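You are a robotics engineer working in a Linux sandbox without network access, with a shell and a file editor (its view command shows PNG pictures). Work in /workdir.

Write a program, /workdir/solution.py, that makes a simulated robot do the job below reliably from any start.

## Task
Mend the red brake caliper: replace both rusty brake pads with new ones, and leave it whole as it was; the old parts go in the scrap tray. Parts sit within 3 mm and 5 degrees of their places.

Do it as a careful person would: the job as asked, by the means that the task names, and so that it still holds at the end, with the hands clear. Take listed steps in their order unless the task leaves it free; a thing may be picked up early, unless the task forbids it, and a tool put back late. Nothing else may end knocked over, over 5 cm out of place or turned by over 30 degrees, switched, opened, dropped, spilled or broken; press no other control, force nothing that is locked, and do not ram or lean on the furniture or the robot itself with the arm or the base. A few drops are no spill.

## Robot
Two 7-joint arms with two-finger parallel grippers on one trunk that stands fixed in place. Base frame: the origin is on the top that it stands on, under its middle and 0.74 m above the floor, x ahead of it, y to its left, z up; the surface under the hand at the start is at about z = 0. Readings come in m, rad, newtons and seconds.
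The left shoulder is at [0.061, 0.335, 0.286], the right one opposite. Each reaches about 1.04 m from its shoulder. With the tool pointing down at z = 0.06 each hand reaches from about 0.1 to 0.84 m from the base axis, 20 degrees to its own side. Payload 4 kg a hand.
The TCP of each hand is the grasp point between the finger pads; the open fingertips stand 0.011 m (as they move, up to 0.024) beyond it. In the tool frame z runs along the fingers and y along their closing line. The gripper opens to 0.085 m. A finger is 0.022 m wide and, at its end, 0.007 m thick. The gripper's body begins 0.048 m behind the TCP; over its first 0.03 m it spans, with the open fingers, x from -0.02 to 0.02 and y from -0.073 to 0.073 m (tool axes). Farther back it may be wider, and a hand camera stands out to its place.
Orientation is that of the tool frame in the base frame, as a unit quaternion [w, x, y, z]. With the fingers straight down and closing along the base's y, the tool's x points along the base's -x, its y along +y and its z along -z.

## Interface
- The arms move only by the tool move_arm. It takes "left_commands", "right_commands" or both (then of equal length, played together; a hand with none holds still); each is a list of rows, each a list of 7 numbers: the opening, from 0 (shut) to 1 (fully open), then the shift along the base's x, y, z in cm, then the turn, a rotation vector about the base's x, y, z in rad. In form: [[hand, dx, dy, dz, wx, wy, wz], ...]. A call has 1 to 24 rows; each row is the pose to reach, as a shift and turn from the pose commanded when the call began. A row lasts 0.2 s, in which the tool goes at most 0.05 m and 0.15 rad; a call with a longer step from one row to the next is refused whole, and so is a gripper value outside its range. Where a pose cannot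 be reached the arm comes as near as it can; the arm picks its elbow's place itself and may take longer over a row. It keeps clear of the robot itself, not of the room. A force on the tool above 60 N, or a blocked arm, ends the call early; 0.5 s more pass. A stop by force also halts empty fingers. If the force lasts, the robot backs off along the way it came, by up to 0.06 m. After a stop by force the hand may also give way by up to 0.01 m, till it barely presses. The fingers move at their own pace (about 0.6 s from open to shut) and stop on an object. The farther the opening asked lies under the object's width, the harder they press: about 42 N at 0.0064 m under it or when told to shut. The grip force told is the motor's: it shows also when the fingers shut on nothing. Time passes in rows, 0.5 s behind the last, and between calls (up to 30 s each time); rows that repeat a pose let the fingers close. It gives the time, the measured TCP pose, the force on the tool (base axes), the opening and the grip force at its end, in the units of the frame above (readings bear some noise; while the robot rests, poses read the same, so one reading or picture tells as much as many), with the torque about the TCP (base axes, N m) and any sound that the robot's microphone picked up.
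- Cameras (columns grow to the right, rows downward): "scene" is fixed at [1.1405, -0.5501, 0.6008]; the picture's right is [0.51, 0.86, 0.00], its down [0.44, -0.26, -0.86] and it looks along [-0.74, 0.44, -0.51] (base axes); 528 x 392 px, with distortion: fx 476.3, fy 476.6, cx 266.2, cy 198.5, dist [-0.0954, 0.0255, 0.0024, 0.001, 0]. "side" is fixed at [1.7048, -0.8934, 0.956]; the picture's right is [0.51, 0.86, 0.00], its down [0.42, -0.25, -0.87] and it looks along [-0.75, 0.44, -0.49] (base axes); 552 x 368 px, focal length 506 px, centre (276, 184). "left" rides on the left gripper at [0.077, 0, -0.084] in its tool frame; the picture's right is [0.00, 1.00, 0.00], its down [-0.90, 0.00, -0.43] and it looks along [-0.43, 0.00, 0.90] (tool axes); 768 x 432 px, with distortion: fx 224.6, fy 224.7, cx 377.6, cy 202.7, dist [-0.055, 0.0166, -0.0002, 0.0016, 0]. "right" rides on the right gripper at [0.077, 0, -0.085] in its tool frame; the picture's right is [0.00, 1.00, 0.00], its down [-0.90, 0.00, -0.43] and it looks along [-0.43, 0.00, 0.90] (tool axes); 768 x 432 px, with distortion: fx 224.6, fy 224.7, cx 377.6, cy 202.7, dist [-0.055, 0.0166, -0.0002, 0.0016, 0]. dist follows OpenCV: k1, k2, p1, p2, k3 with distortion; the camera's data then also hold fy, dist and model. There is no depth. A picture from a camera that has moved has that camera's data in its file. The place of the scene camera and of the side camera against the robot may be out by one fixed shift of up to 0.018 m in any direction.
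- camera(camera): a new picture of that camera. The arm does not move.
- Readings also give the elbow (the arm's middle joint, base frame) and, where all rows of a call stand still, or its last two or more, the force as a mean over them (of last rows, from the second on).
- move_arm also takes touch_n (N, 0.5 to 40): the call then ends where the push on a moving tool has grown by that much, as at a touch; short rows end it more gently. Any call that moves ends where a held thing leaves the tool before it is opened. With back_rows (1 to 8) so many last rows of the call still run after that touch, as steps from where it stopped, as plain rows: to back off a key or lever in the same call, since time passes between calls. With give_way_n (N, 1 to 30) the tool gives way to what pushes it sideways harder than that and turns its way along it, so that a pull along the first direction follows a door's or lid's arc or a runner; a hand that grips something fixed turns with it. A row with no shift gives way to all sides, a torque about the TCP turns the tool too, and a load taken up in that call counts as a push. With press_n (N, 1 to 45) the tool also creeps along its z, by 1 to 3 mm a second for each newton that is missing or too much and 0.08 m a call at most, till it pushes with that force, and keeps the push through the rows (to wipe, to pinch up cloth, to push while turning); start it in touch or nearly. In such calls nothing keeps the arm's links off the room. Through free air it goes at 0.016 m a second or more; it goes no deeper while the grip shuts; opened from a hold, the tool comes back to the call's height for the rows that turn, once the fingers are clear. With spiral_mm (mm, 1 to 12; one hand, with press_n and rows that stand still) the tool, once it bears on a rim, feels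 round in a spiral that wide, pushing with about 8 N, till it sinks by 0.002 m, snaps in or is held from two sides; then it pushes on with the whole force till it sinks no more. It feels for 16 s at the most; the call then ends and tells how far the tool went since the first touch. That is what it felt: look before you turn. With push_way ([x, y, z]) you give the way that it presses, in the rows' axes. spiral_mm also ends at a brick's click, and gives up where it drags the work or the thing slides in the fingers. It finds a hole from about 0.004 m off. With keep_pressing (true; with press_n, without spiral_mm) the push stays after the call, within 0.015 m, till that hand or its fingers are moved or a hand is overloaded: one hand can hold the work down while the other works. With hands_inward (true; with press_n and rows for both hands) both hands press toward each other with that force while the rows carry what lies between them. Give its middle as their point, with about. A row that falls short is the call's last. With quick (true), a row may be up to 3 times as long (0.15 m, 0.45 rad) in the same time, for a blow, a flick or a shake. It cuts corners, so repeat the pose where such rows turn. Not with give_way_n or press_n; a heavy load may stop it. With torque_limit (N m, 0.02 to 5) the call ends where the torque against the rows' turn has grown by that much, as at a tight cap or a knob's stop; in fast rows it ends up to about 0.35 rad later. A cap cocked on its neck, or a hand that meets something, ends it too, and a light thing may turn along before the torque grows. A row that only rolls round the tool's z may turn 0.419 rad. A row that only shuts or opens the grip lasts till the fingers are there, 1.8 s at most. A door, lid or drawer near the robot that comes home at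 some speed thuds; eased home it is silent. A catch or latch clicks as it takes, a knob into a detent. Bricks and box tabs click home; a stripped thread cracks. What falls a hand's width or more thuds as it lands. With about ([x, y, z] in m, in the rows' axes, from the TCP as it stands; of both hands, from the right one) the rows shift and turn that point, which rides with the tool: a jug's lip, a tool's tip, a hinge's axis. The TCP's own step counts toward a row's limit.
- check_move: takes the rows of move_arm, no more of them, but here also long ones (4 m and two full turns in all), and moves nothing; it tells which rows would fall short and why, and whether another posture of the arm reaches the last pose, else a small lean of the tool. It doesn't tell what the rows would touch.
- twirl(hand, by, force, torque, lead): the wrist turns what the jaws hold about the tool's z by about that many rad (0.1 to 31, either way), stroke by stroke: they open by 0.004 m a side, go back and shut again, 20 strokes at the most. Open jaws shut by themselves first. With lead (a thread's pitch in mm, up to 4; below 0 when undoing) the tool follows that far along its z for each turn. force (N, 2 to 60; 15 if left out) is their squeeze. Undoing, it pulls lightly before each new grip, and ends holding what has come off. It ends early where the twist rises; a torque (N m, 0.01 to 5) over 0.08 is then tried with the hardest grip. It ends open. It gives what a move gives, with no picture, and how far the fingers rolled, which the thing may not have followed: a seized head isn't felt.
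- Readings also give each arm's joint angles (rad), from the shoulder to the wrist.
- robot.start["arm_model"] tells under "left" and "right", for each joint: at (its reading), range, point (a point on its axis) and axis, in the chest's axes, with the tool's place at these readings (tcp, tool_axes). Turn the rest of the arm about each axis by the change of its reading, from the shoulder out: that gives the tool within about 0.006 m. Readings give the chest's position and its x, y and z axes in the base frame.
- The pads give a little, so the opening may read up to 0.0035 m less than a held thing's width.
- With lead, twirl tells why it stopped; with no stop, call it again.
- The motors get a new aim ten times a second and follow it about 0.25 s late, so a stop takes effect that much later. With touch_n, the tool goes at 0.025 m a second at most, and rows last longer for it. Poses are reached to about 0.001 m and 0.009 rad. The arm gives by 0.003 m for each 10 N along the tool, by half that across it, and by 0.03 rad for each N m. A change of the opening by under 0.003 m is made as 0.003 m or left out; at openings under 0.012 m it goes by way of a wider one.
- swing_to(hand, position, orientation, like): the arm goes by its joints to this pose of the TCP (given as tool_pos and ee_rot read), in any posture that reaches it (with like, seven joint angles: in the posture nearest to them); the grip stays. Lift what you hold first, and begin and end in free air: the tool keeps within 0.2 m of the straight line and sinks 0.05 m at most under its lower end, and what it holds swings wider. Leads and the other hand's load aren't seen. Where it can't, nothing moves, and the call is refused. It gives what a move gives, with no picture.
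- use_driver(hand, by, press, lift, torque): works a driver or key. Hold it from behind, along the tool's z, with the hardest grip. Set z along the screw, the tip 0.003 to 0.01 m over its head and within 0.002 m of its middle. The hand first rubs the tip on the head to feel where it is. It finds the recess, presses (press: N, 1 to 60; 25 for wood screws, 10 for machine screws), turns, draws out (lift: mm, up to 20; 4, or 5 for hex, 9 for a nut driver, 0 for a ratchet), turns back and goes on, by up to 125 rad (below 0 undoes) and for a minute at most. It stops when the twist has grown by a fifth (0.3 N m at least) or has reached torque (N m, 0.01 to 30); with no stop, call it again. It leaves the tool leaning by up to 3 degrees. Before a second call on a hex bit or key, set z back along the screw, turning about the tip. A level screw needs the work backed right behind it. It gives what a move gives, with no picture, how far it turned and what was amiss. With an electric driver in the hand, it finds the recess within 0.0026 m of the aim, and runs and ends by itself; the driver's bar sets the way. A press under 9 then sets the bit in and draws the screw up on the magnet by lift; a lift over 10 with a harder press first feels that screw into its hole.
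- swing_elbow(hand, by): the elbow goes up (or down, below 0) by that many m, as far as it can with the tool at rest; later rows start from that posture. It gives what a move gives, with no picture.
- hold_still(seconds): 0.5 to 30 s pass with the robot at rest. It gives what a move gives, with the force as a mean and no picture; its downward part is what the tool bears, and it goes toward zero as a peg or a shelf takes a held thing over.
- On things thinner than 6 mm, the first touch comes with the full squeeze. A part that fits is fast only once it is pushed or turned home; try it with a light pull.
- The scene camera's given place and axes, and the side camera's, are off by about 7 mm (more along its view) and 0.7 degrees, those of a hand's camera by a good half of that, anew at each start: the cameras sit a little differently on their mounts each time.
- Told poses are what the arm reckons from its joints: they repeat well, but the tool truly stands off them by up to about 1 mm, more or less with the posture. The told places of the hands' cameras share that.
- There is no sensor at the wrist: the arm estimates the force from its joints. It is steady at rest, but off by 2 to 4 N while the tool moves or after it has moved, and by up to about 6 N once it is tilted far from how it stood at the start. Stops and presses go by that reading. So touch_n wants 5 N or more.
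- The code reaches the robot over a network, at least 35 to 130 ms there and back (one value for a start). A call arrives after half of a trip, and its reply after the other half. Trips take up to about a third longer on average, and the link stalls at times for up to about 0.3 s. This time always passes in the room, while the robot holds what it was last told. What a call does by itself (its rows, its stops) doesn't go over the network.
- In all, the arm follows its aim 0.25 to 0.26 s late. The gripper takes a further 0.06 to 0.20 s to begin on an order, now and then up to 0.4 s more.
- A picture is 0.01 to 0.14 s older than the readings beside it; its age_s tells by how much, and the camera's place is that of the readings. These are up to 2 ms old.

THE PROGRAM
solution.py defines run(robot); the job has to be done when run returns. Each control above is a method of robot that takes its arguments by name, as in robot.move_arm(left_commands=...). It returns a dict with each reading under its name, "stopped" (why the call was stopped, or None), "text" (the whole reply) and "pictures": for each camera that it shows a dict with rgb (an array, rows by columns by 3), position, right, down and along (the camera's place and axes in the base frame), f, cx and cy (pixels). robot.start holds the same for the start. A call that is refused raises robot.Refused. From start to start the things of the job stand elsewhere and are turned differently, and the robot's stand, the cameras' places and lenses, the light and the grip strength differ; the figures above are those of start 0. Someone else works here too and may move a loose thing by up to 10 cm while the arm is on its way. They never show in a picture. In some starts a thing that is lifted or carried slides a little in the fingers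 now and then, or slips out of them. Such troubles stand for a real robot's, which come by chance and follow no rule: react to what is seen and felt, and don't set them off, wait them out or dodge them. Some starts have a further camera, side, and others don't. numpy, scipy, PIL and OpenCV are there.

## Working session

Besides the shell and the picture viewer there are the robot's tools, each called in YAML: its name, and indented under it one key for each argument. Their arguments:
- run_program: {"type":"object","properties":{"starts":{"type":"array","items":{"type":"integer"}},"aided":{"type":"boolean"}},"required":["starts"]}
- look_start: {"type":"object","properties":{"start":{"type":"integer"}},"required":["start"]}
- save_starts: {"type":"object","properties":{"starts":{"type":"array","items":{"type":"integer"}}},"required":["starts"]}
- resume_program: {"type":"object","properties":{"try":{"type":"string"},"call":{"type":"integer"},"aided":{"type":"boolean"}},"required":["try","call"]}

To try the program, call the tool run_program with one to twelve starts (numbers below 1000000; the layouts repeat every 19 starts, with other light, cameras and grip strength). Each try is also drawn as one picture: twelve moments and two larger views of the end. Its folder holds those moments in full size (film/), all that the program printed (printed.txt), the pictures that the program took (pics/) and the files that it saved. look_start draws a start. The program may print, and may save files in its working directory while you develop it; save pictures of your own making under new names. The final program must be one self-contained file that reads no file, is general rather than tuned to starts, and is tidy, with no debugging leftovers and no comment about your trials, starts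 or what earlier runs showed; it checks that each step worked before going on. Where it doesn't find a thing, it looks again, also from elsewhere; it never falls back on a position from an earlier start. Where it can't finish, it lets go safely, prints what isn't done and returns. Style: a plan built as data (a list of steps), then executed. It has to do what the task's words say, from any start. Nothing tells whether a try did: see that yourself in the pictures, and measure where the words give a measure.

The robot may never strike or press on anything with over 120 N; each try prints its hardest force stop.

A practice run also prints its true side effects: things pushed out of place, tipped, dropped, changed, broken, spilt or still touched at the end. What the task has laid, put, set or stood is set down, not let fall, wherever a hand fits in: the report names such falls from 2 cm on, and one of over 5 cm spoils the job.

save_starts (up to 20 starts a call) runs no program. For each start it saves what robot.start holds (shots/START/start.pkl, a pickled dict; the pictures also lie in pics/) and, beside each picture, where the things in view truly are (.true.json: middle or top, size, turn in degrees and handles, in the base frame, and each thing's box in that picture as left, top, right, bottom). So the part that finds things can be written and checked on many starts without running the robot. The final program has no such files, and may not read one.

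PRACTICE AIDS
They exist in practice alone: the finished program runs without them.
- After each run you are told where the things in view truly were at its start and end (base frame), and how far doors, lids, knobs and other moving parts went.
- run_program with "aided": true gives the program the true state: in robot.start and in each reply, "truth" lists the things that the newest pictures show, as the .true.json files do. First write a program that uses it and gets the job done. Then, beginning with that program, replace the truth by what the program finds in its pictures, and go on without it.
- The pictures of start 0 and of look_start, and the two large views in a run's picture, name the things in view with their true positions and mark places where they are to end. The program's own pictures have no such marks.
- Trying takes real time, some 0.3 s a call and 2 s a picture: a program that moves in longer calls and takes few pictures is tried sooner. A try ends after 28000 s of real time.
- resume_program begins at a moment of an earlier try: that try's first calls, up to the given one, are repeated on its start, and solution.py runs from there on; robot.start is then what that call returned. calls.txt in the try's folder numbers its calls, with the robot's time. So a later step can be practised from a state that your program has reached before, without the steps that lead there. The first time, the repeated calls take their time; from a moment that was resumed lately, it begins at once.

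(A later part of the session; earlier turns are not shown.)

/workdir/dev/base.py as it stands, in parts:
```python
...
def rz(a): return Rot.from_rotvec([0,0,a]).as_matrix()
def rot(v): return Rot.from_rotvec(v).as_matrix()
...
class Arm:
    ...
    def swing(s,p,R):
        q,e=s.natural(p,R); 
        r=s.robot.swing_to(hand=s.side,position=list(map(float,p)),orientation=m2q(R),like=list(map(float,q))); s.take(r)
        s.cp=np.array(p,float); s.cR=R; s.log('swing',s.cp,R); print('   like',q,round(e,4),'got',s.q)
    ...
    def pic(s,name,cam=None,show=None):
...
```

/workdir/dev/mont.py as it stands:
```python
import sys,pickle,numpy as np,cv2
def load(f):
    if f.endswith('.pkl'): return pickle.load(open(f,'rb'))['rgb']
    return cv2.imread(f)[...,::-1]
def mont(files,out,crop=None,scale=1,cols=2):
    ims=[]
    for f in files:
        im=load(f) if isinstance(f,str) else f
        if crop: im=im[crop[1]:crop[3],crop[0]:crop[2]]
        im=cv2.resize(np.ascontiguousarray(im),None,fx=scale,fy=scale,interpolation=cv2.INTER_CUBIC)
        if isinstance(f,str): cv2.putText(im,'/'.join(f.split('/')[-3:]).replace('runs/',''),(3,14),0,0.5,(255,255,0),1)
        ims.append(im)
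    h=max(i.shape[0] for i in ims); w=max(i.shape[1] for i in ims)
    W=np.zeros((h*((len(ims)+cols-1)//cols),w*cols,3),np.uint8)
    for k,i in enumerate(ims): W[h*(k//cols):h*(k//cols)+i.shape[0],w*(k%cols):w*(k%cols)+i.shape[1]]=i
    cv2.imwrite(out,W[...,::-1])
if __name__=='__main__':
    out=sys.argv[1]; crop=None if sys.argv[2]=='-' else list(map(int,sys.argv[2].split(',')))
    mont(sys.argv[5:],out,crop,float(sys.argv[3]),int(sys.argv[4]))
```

```bash
cd /workdir; cat > dev/geo.py <<'EOF'
# measuring tool: silhouettes of convex solids fitted to colour edges
exec(open('/workdir/dev/base.py').read())
from scipy.spatial import ConvexHull
from scipy.ndimage import map_coordinates
import itertools
def T(R=np.eye(3),p=(0,0,0)):
    M=np.eye(4); M[:3,:3]=R; M[:3,3]=p; return M
def twist(v): return T(rot(v[3:]),v[:3])
def xf(M,P): return P@M[:3,:3].T+M[:3,3]
BALL=np.array([v for v in itertools.product((-1,0,1),repeat=3) if any(v)],float); BALL/=np.linalg.norm(BALL,axis=1)[:,None]
def box(x,y,z,r=0):
    P=np.array(list(itertools.product(*[(min(a)+r,max(a)-r) for a in (x,y,z)])),float)
    return (P[:,None]+BALL*r).reshape(-1,3) if r else P
def lathe(axis,c,prof,n=20):
    a=np.arange(n)*2*np.pi/n
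    return np.vstack([np.insert(np.c_[c[0]+r*np.cos(a),c[1]+r*np.sin(a)],axis,h,1) for h,r in prof])
def prism(axis,ends,pts,r=0):
    pts=np.array(pts,float)
    if r:
        a=np.arange(16)*np.pi/8; pts=(pts[:,None]+r*np.c_[np.cos(a),np.sin(a)]).reshape(-1,2)
    return np.vstack([np.insert(pts,axis,h,1) for h in ends])
class View:
    def __init__(s,f):
        p=pickle.load(open(f,'rb')); s.pic=p; s.name=f; s.rgb=p['rgb']; s.img=s.rgb.astype(np.float32)
        s.told=T(Rot.from_matrix(np.c_[p['right'],p['down'],p['along']]).as_matrix(),p['position']); s.M=s.told
        s.f=np.array([p['f'],p.get('fy',p['f'])]); s.c=np.array([p['cx'],p['cy']])-OFF; s.k=p.get('dist',np.zeros(5))
    def px(s,C):
        x,y=C[...,0]/C[...,2],C[...,1]/C[...,2]; r=x*x+y*y; k=s.k; g=1+r*(k[0]+r*(k[1]+r*k[4]))
        return np.stack([x*g+2*k[2]*x*y+k[3]*(r+2*x*x),y*g+k[2]*(r+2*y*y)+2*k[3]*x*y],-1)*s.f+s.c
    def project(s,P,M=None):
        M=s.M if M is None else M
        return s.px((P-M[:3,3])@M[:3,:3])
    def ray(s,uv):
        K=np.array([[s.f[0],0,s.c[0]],[0,s.f[1],s.c[1]],[0,0,1]])
        x=cv2.undistortPoints(np.array(uv,float).reshape(-1,1,2),K,s.k).reshape(-1,2)
        return np.c_[x,np.ones(len(x))]@s.M[:3,:3].T
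OFF=0.0
def cast(eqs,o,d):
    best=np.full(len(d),np.inf); who=np.full(len(d),-1)
    for i,E in enumerate(eqs):
        a=d@E[:,:3].T; b=-(E[:,:3]@o+E[:,3]); t=b/np.where(np.abs(a)<1e-12,1e-12,a)
        tin=np.where(a<0,t,-np.inf).max(1); tout=np.where(a>=0,t,np.inf).min(1)
        hit=(tin<tout)&(tin>0)&(tin<best); best[hit]=tin[hit]; who[hit]=i
    return who,best
def samples(v,solids,step=3):
    "solids: (colour, points, use); gives solid, i, j, t, normal"
    eqs=[np.unique(np.round(ConvexHull(P).equations,6),axis=0) for c,P,u in solids]; out=[]
    col=np.array([c for c,P,u in solids]+['bench'])
    for k,(c,P,u) in enumerate(solids):
        if not u: continue
        C=(P-v.M[:3,3])@v.M[:3,:3]
        if C[:,2].min()<0.01: continue
        q=C[:,:2]/C[:,2:]*v.f; h=ConvexHull(q).vertices; h2=np.roll(h,-1); L=np.linalg.norm(q[h2]-q[h],axis=1); cum=np.r_[0,np.cumsum(L)]
        s=np.arange(step/2,cum[-1],step); e=np.searchsorted(cum,s)-1; t=(s-cum[e])/L[e]; i,j=h[e],h2[e]
        t=t*C[i,2]/(t*C[i,2]+(1-t)*C[j,2])
        X=P[i]+(P[j]-P[i])*t[:,None]; uv=v.project(X); d=v.project(X+(P[j]-P[i])*1e-3)-uv; d/=np.linalg.norm(d,axis=1)[:,None]; n=np.c_[d[:,1],-d[:,0]]
        ok=(uv>8).all(1)&(uv<np.array(v.rgb.shape[1::-1])-8).all(1)&(np.linalg.norm((X-v.M[:3,3])@v.M[:3,:2],axis=1)<1.6*((X-v.M[:3,3])@v.M[:3,2]))
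        for a in np.where(ok)[0]: out.append((k,i[a],j[a],t[a],*uv[a],*n[a],((X[a]-v.M[:3,3])@v.M[:3,2])))
    o=np.array(out)
    if not len(o): return np.zeros((0,9))
    k=o[:,0].astype(int); uv=o[:,4:6]; n=o[:,6:8]; ok=np.ones(len(o),bool)
    for off in (-0.4,-2.2,0.6,2.5):
        who,dep=cast(eqs,v.M[:3,3],v.ray(uv+off*n))
        if off==-0.4: ok&=(who==k)|((col[who]==col[k])&(np.abs(dep-o[:,8])<0.002))
        elif off<0: ok&=col[who]==col[k]
        else: ok&=(col[who]!=col[k])&(dep>o[:,8]-0.003)&(col[who]!='hand')
    return o[ok]
def search(v,uv,n,reach):
    t=np.arange(-reach-1,reach+1.01,0.5); tan=np.c_[-n[:,1],n[:,0]]
    pr=sum(cv2.remap(v.img,*[(uv[:,a,None]+n[:,a,None]*t+tan[:,a,None]*w).astype(np.float32) for a in (0,1)],cv2.INTER_CUBIC) for w in (-1,0,1))/3
    g=np.linalg.norm(pr[:,2:]-pr[:,:-2],axis=2); t=t[1:-1]
    pk=(g[:,1:-1]>=g[:,2:])&(g[:,1:-1]>=g[:,:-2]); sc=np.where(pk,np.minimum(g[:,1:-1],40),0)*np.exp(-0.5*(t[1:-1]/(0.6*reach))**2)
    b=sc.argmax(1)+1; r=np.arange(len(b)); a,c,d=g[r,b-1],g[r,b],g[r,b+1]
    return t[b]+0.25*(a-d)/np.minimum(a-2*c+d,-1e-6), np.clip(c/25,0,1)*(sc.max(1)>3)
def fit(views,build,P,free,sig={},reaches=(6,4,3,2,2),verbose=True):
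    "build(P,v) -> camera pose, solids"
    P=dict(P); P0=dict(P)
    for reach in reaches:
        rows=[]; rhs=[]; W=[]
        for v in views:
            v.M,S=build(P,v); o=samples(v,S); v.o=o
            if not len(o): continue
            k,i,j=o[:,:3].astype(int).T; t=o[:,3:4]; d,w=search(v,o[:,4:6],o[:,6:8],reach); v.d=d; v.w=w
            def res(P):
                M,S=build(P,v); base=np.r_[0,np.cumsum([len(s[1]) for s in S])]; A=np.vstack([s[1] for s in S])
                return (v.project(A[base[k]+i]*(1-t)+A[base[k]+j]*t,M)*o[:,6:8]).sum(1)
            r0=res(P); J=np.zeros((len(o),len(free)))
            for a,f in enumerate(free):
                if '@' in f and f.split('@')[1]!=v.name: continue
                J[:,a]=(res({**P,f:P[f]+0.01})-r0)/0.01
            rows.append(J); rhs.append(d); W.append(w)
        J=np.vstack(rows); d=np.concatenate(rhs); w0=np.concatenate(W); x=np.zeros(len(free))
        pr=np.array([1/sig.get(f.split('@')[0],5.0)**2 for f in free]); dx=np.array([P0[f]-P[f] for f in free])
        for it in range(8):
            w=w0/(1+((d-J@x)/max(0.4,reach/5))**2)**2
            H=J.T@(J*w[:,None])+np.diag(pr); x=np.linalg.solve(H,J.T@(w*d)+pr*dx)
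        for a,f in enumerate(free): P[f]+=x[a]
    sd=np.sqrt(np.diag(np.linalg.inv(H)))
    if verbose: print('n',len(d),'median res %.2f'%np.median(np.abs(d-J@x)),' '.join('%s=%.2f(%.2f)'%(f,P[f],s) for f,s in zip(free,sd) if '@' not in f))
    return P
def overlay(views,build,P,out,crop,scale,cols):
    ims=[]
    for v in views:
        v.M,S=build(P,v); o=samples(v,S,1.5)
        im=cv2.resize(np.ascontiguousarray(v.rgb[crop[1]:crop[3],crop[0]:crop[2]]),None,fx=scale,fy=scale,interpolation=cv2.INTER_CUBIC)
        for u in o[:,4:6]: cv2.circle(im,tuple(np.round(((u-crop[:2]+0.5)*scale-0.5)*4).astype(int)),3,(0,255,0),-1,shift=2)
        ims.append(im)
    mont(ims,out,None,1,cols)
exec(open('/workdir/dev/mont.py').read().split('if __name__')[0])
def hand(w,tip=None):
    tip=np.interp(w,[0,20,40,60,71,85],[24.3,24.3,22.6,19.3,16.5,11.0]) if tip is None else tip
    S=[]
    for s in (-1,1):
        S.append(('hand',box((-11,11),(s*w/2,s*(w/2+7)),(tip-38,tip)),False))
        S.append(('hand',np.vstack([box((-14,14),(s*(w/2+5),s*(w/2+15)),(tip-12,tip-11)),box((-20,20),(s*(w/2+2),s*(w/2+32)),(tip-40,tip-39)),box((-20,20),(s*10,s*73),(-60,-48))]),False))
    S.append(('hand',box((-38,38),(-40,40),(-80,-55)),False))
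    return S
MOUNT=T(np.array([[0,1,0],[-0.9021,0,-0.4315],[-0.4315,0,0.9021]]).T,[0.077,0,-0.085])
def put(M,S): return [(c,xf(M,P*1e-3),u) for c,P,u in S]
def cam(P,v):
    e=np.array([P.get(f'e{i}@{v.name}',0) for i in range(6)])*1e-3
    return v.told@twist(e)@twist(np.array([P[f'c{i}'] for i in range(6)])*1e-3)
def tool(v): return T(v.pic['tR'],v.pic['tp'])
EOF
cat > dev/m1.py <<'EOF'
exec(open('/workdir/dev/geo.py').read())
G=dict(pl=85,plz=8,bolt=73,bro=59,bri=38.5,brx=26,brz=88,sy=59,sx=44.5,si=26.5,sz=75,szb=36,bx0=26.5,bx1=39.5,br=8.7,pz=96,py=27.5,pr=19,px=58,pcz=55,dx=9,dz=70,nipy=49,nipz=102,
  ear0=21,ear1=26,earo=35.4,eari=19,earz=105,headr=5.5,head1=54,head0=39.5,shaft=3,cl0=-42.5,cl1=-40,clz=103,tab0=-44,tab1=-38,taby=11,tabz=123,kn=7,knz=107,spx=28.5,spw=7,spz=90,spy=35.5,spw2=8,spz2=90,boss_in=14)
def caliper(P):
    S=[('slate',box((-P['pl'],P['pl']),(-P['pl'],P['pl']),(0,P['plz'])),True),('dark',box((-30,30),(-45,45),(8,40)),False),('disc',lathe(0,(0,P['dz']-65),[(-P['dx'],65),(P['dx'],65)],60),False)]
    S.append(('dark',lathe(2,(0,P['nipy']),[(88,3.6),(P['nipz'],3.6)]),False))
    for s in (-1,1):
        S.append(('red',box((-P['brx'],P['brx']),(s*P['bri'],s*P['bro']),(45,P['brz']),1.5),True))
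        S.append(('red',box((s*P['si'],s*P['sx']),(-P['sy'],P['sy']),(P['szb'],P['sz']),1.5),True))
        S.append(('red',lathe(0,(0,P['pcz']),[(s*40,P['pr']),(s*(P['px']-3),P['pr']),(s*P['px'],P['pr']-3)]),True))
        for t in (-1,1):
            S.append(('red',np.vstack([lathe(0,(t*P['py'],P['pz']),[(s*P['bx0'],P['br']),(s*P['bx1'],P['br'])]),box((s*P['bx0'],s*P['bx1']),(t*P['boss_in'],t*(P['py']+P['br'])),(70,75))]),True))
            S.append(('bolt',lathe(2,(s*P['bolt'],t*P['bolt']),[(8,6),(12,4)]),False))
            S.append(('dark',lathe(0,(t*47,58),[(s*44,6),(s*50,6)]),False))
    return S
def loaded(P):
    S=[]
    for s in (-1,1):
        S.append(('rust',box((s*P['ear0'],s*P['ear1']),(-38,38),(40,88)),False))
        S.append(('steel',lathe(0,(s*P['py'],P['pz']),[(P['head0'],P['headr']),(P['head1'],P['headr'])]),True))
        S.append(('steel',lathe(0,(s*P['py'],P['pz']),[(-50,1),(-43,P['shaft']),(40,P['shaft'])]),False))
        for t in (-1,1): S.append(('rust',prism(0,(s*P['ear0'],s*P['ear1']),[(t*(P['eari']+4),80),(t*(P['earo']-4),80),(t*(P['eari']+4),P['earz']-4),(t*(P['earo']-4),P['earz']-4)],4),False))
    S+=[('brass',box((P['cl0'],P['cl1']),(-36,36),(89,P['clz'])),True),('brass',box((P['tab0'],P['tab1']),(-P['taby'],P['taby']),(102,P['tabz']),0.6),True)]
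    S+=[('steel',box((-P['spx'],P['spx']),(-P['spw'],P['spw']),(P['spz']-2,P['spz'])),True),('steel',box((-P['spw2'],P['spw2']),(-P['spy'],P['spy']),(P['spz2']-2,P['spz2']+2)),False),('steel',box((-P['kn'],P['kn']),(-P['kn'],P['kn']),(90,P['knz']),1),False)]
    return S
def build(P,v):
    M=T(rz(P['yaw']*1e-3),np.array([0.47,-0.135,0])+np.array([P['x'],P['y'],P['z']])*1e-3)
    return cam(P,v),put(M,caliper(P)+loaded(P))+put(tool(v),hand(v.pic['width']*1e3))
if __name__=='__main__':
    V=[View(f'runs/003_start0/v{i}.pkl') for i in range(6)]+[View(f'runs/002_start0/v{i}.pkl') for i in (0,2,3,4,5)]
    P=dict(G,x=0,y=0,z=0,yaw=0,**{f'c{i}':0 for i in range(6)}); P['c2']=6
    C=[f'c{i}' for i in range(6)]
    P=fit(V,build,P,C+['x','y'],{c:10 for c in C},(10,8,6,4))
    P=fit(V,build,P,C+['x','y','yaw','pl','plz','bro','brx','brz','sy','sx','sz','szb','bx1','br','pr','px','pcz','head1','cl0','cl1','clz','tab0','tab1','taby','spx','spw','spz'],{c:10 for c in C})
    pickle.dump(P,open('/tmp/P1.pkl','wb'))
    overlay([V[i] for i in (0,1,4,6,7,9)],build,P,'/tmp/a.png',(250,60,510,320),2.5,3)
EOF
time python3 dev/m1.py
```

```text
n 5893 median res 0.69 c0=2.12(0.08) c1=-2.21(0.08) c2=9.41(0.06) c3=-7.28(0.48) c4=5.26(0.47) c5=8.98(0.37) x=0.28(0.02) y=0.10(0.02)
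n 5923 median res 0.33 c0=2.85(0.12) c1=-1.71(0.11) c2=9.60(0.17) c3=-2.63(0.65) c4=2.81(0.78) c5=4.66(1.09) x=0.44(0.03) y=0.02(0.02) yaw=3.98(1.38) pl=85.80(0.14) plz=5.81(0.24) bro=62.74(0.10) brx=26.73(0.17) brz=78.48(0.15) sy=59.26(0.12) sx=46.54(0.10) sz=70.28(0.20) szb=34.77(0.38) bx1=39.06(0.10) br=8.16(0.08) pr=19.01(0.13) px=61.61(0.11) pcz=51.49(0.22) head1=52.93(0.12) cl0=-43.11(0.10) cl1=-40.78(0.09) clz=105.06(0.16) tab0=-44.65(0.12) tab1=-38.96(0.12) taby=9.84(0.10) spx=28.75(0.09) spw=6.88(0.06) spz=90.49(0.14)
real	0m15.613s
user	0m15.057s
sys	0m1.296s
```

View /tmp/a.png

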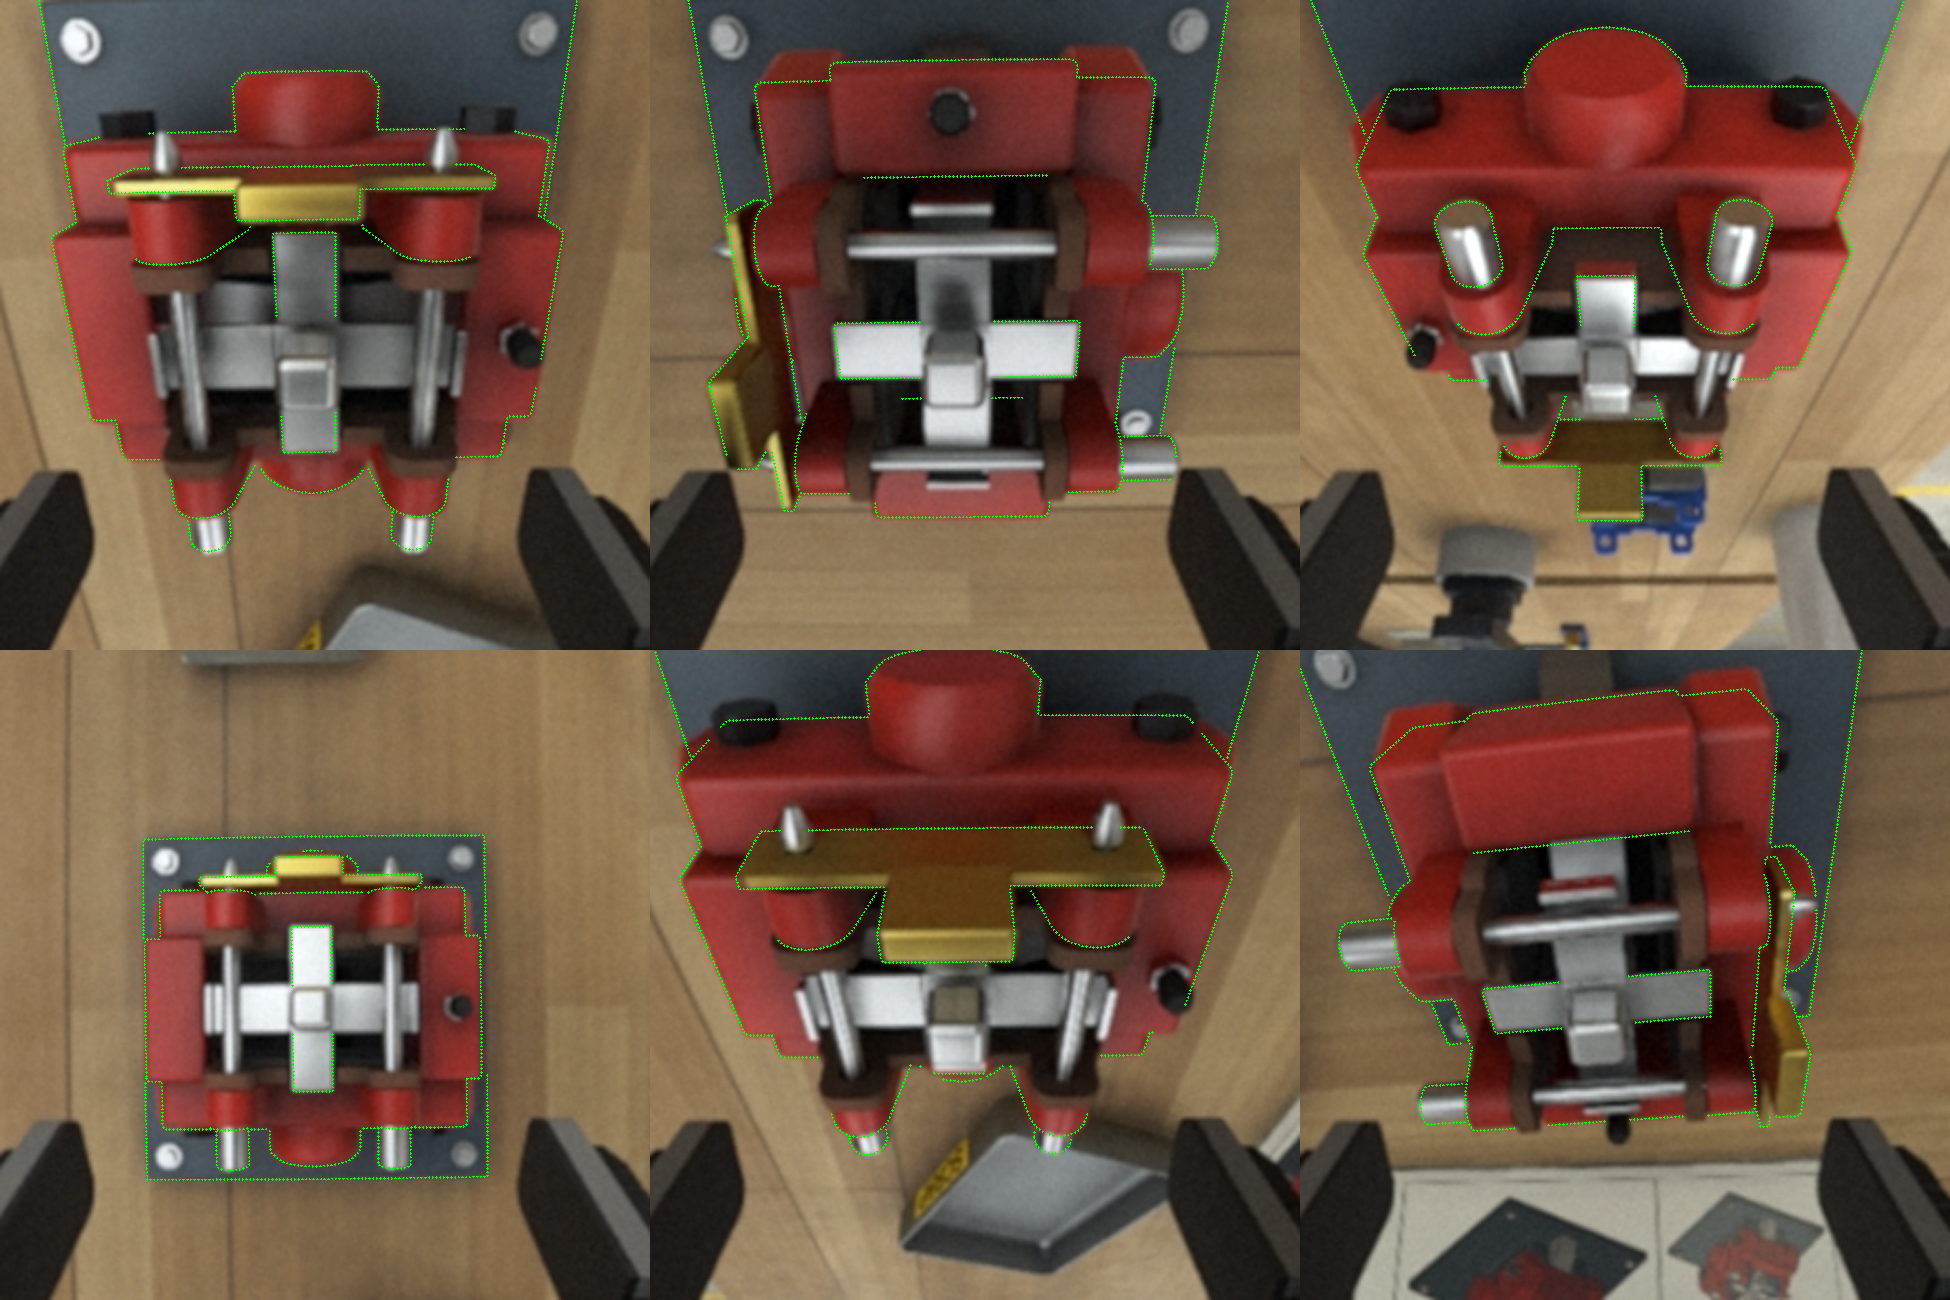

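```bash
cd /workdir; ls; ls runs; cat dev/base.py; cat dev/kin.py
```

```text
dev
pics
runs
shots
solution.py
start0
002_start0
003_start0
004_start0
005_start0
006_start0
007_start0
import numpy as np, cv2, pickle, os, time
from scipy.spatial.transform import Rotation as Rot
np.set_printoptions(precision=4,suppress=True,linewidth=170)
def rz(a): return Rot.from_rotvec([0,0,a]).as_matrix()
def rot(v): return Rot.from_rotvec(v).as_matrix()
D=np.radians
DOWN=np.diag([-1.,1,-1])
def q2m(q): return Rot.from_quat([q[1],q[2],q[3],q[0]]).as_matrix()
def m2q(m):
    q=Rot.from_matrix(m).as_quat(); return [float(q[3]),float(q[0]),float(q[1]),float(q[2])]
def yawR(deg,pitch=0): return rz(D(deg))@rot([0,D(pitch),0])@DOWN
class Arm:
    def __init__(s,robot,side,grip=None):
        s.robot=robot; s.side=side; s.take(robot.start); s.grip=min(1,s.width/0.085) if grip is None else grip; s.n=0
        s.cp=s.p.copy(); s.cR=s.R.copy(); s.kin=Kin(robot.start if 'arm_model' in robot.start else pickle.load(open('/workdir/shots/0/start.pkl','rb')),side)
    def take(s,r):
        s.r=r; s.p=np.array(r[s.side+'_tool_pos']); s.R=q2m(r[s.side+'_ee_rot']); s.width=r[s.side+'_width']
        s.f=np.array(r[s.side+'_force']); s.m=np.array(r[s.side+'_moment']); s.q=r[s.side+'_joint angles']; s.ff=r[s.side+'_finger_force']
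    def log(s,tag,p,R):
        r=s.r; extra=[l for l in r['text'].split('\n') if not l.startswith(('time_s','left_','right_','chest','left j','right j'))]
        print(tag,np.round(p,4),'err',np.round((s.p-p)*1000,1),'rot',np.round(Rot.from_matrix(s.R@R.T).as_rotvec()*1000),'f',s.f,'m',s.m,'w',s.width,s.ff,(r['stopped'] or '')[:110],r['time_s'],[e for e in extra if e!=r['stopped']] or '')
    def natural(s,p,R):
        sg=1 if s.side=='right' else -1; b=s.kin.pt[0]; w=np.array(p)-R[:,2]*0.31
        az=np.arctan2(w[1]-b[1],w[0]-b[0]); yaw=np.arctan2(-R[0,1],R[1,1])
        q=np.array([sg*az,0.5,0,1.4,0,1.2,(np.pi+sg*(yaw-az)+np.pi)%(2*np.pi)-np.pi])
        return s.kin.ik(np.array(p),R,q,q)
    def swing(s,p,R):
        q,e=s.natural(p,R); 
        r=s.robot.swing_to(hand=s.side,position=list(map(float,p)),orientation=m2q(R),like=list(map(float,q))); s.take(r)
        s.cp=np.array(p,float); s.cR=R; s.log('swing',s.cp,R); print('   like',q,round(e,4),'got',s.q)
    def go(s,p=None,R=None,grip=None,step=0.03,turn=0.12,hold=0,quiet=False,**kw):
        p=s.cp if p is None else np.array(p,float); R=s.cR if R is None else R
        if grip is not None: s.grip=grip
        while True:
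            d=p-s.cp; w=Rot.from_matrix(R@s.cR.T).as_rotvec()
            n=max(1,int(np.ceil(max(np.linalg.norm(d)/step,np.linalg.norm(w)/turn))))
            k=min(n,24-hold)
            rows=[[float(s.grip),*map(float,d*100*i/n),*map(float,w*i/n)] for i in range(1,k+1)]
            if k==n: rows+=[rows[-1]]*hold
            r=s.robot.move_arm(**{s.side+'_commands':rows},**kw); s.take(r)
            s.cp=s.cp+d*k/n; s.cR=rot(w*k/n)@s.cR
            if r['stopped'] or np.linalg.norm(s.cp-s.p)>0.015:
                s.cp=s.p.copy(); s.cR=s.R.copy(); break
            if k==n: break
        if not quiet: s.log('go',p,R)
        return r
    def by(s,d,**kw): return s.go(s.cp+np.array(d),**kw)
    def jaw(s,w): return s.go(grip=w/0.085)
    def pic(s,name,cam=None,show=None):
        cam=cam or s.side
        r=s.robot.camera(camera=cam); p=r['pictures'][cam]
        pickle.dump(dict(p,tp=s.p,tR=s.R,truth=r.get('truth'),width=s.width),open(name+'.pkl','wb'))
        s.truth=r.get('truth') or []
        if isinstance(s.truth,dict): s.truth=s.truth['things']
        if show:
            for t in s.truth:
                if any(k in t['name'] for k in show.split(',')): print('   T',name,t['name'],t.get('centre'),t['yaw'],t.get('tilt'),t.get('foot_top_z'))
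        return p
CAMP=np.array([0.077,0,-0.085]); CAMA=np.array([-0.4315,0,0.9021])
def look_pose(target,dist,az,el):
    "camera looks at the target along azimuth az, el below the horizon"
    az=D(az); el=D(el)
    a=np.array([np.cos(az)*np.cos(el),np.sin(az)*np.cos(el),-np.sin(el)])
    R=rz(az)@rot([0,el-np.arcsin(0.9021),0])@DOWN
    c=np.array(target)-a*dist
    return c-R@CAMP,R
class Kin:
    def __init__(s,start,side):
        m=start['arm_model'][side]; c=np.array(start['chest position']); A=np.array(start['chest axes']).T
        s.at=np.array(m['at']); s.rng=np.array(m['range']); s.pt=np.array(m['point'])@A.T+c
        s.ax=np.array(m['axis'])@A.T; s.ax/=np.linalg.norm(s.ax,axis=1)[:,None]
        s.tcp=A@np.array(m['tcp'])+c; s.R0=A@np.array(m['tool_axes']).T
    def fk(s,q):
        R=np.eye(3); t=np.zeros(3); P=[]; Z=[]
        Rs=Rot.from_rotvec(s.ax*(np.asarray(q)-s.at)[:,None]).as_matrix()
        for i in range(7):
            P.append(R@s.pt[i]+t); Z.append(R@s.ax[i])
            t=t+R@(s.pt[i]-Rs[i]@s.pt[i]); R=R@Rs[i]
        return R@s.tcp+t,R@s.R0,np.array(P),np.array(Z)
    def ik(s,p,R,q0,pref=None,n=80):
        q=np.array(q0,float)
        for it in range(n):
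            a,B,P,Z=s.fk(q)
            e=np.r_[p-a,0.3*Rot.from_matrix(R@B.T).as_rotvec()]
            J=np.r_[np.cross(Z,a-P).T,0.3*Z.T]
            Ji=J.T@np.linalg.inv(J@J.T+1e-4*np.eye(6))
            dq=Ji@e
            if pref is not None and it<n-10: dq+=(np.eye(7)-Ji@J)@(0.3*(pref-q))
            dq*=min(1,0.4/np.abs(dq).max()+1e-9)
            q=np.clip(q+dq,s.rng[:,0],s.rng[:,1])
        return q,np.linalg.norm(e)
```

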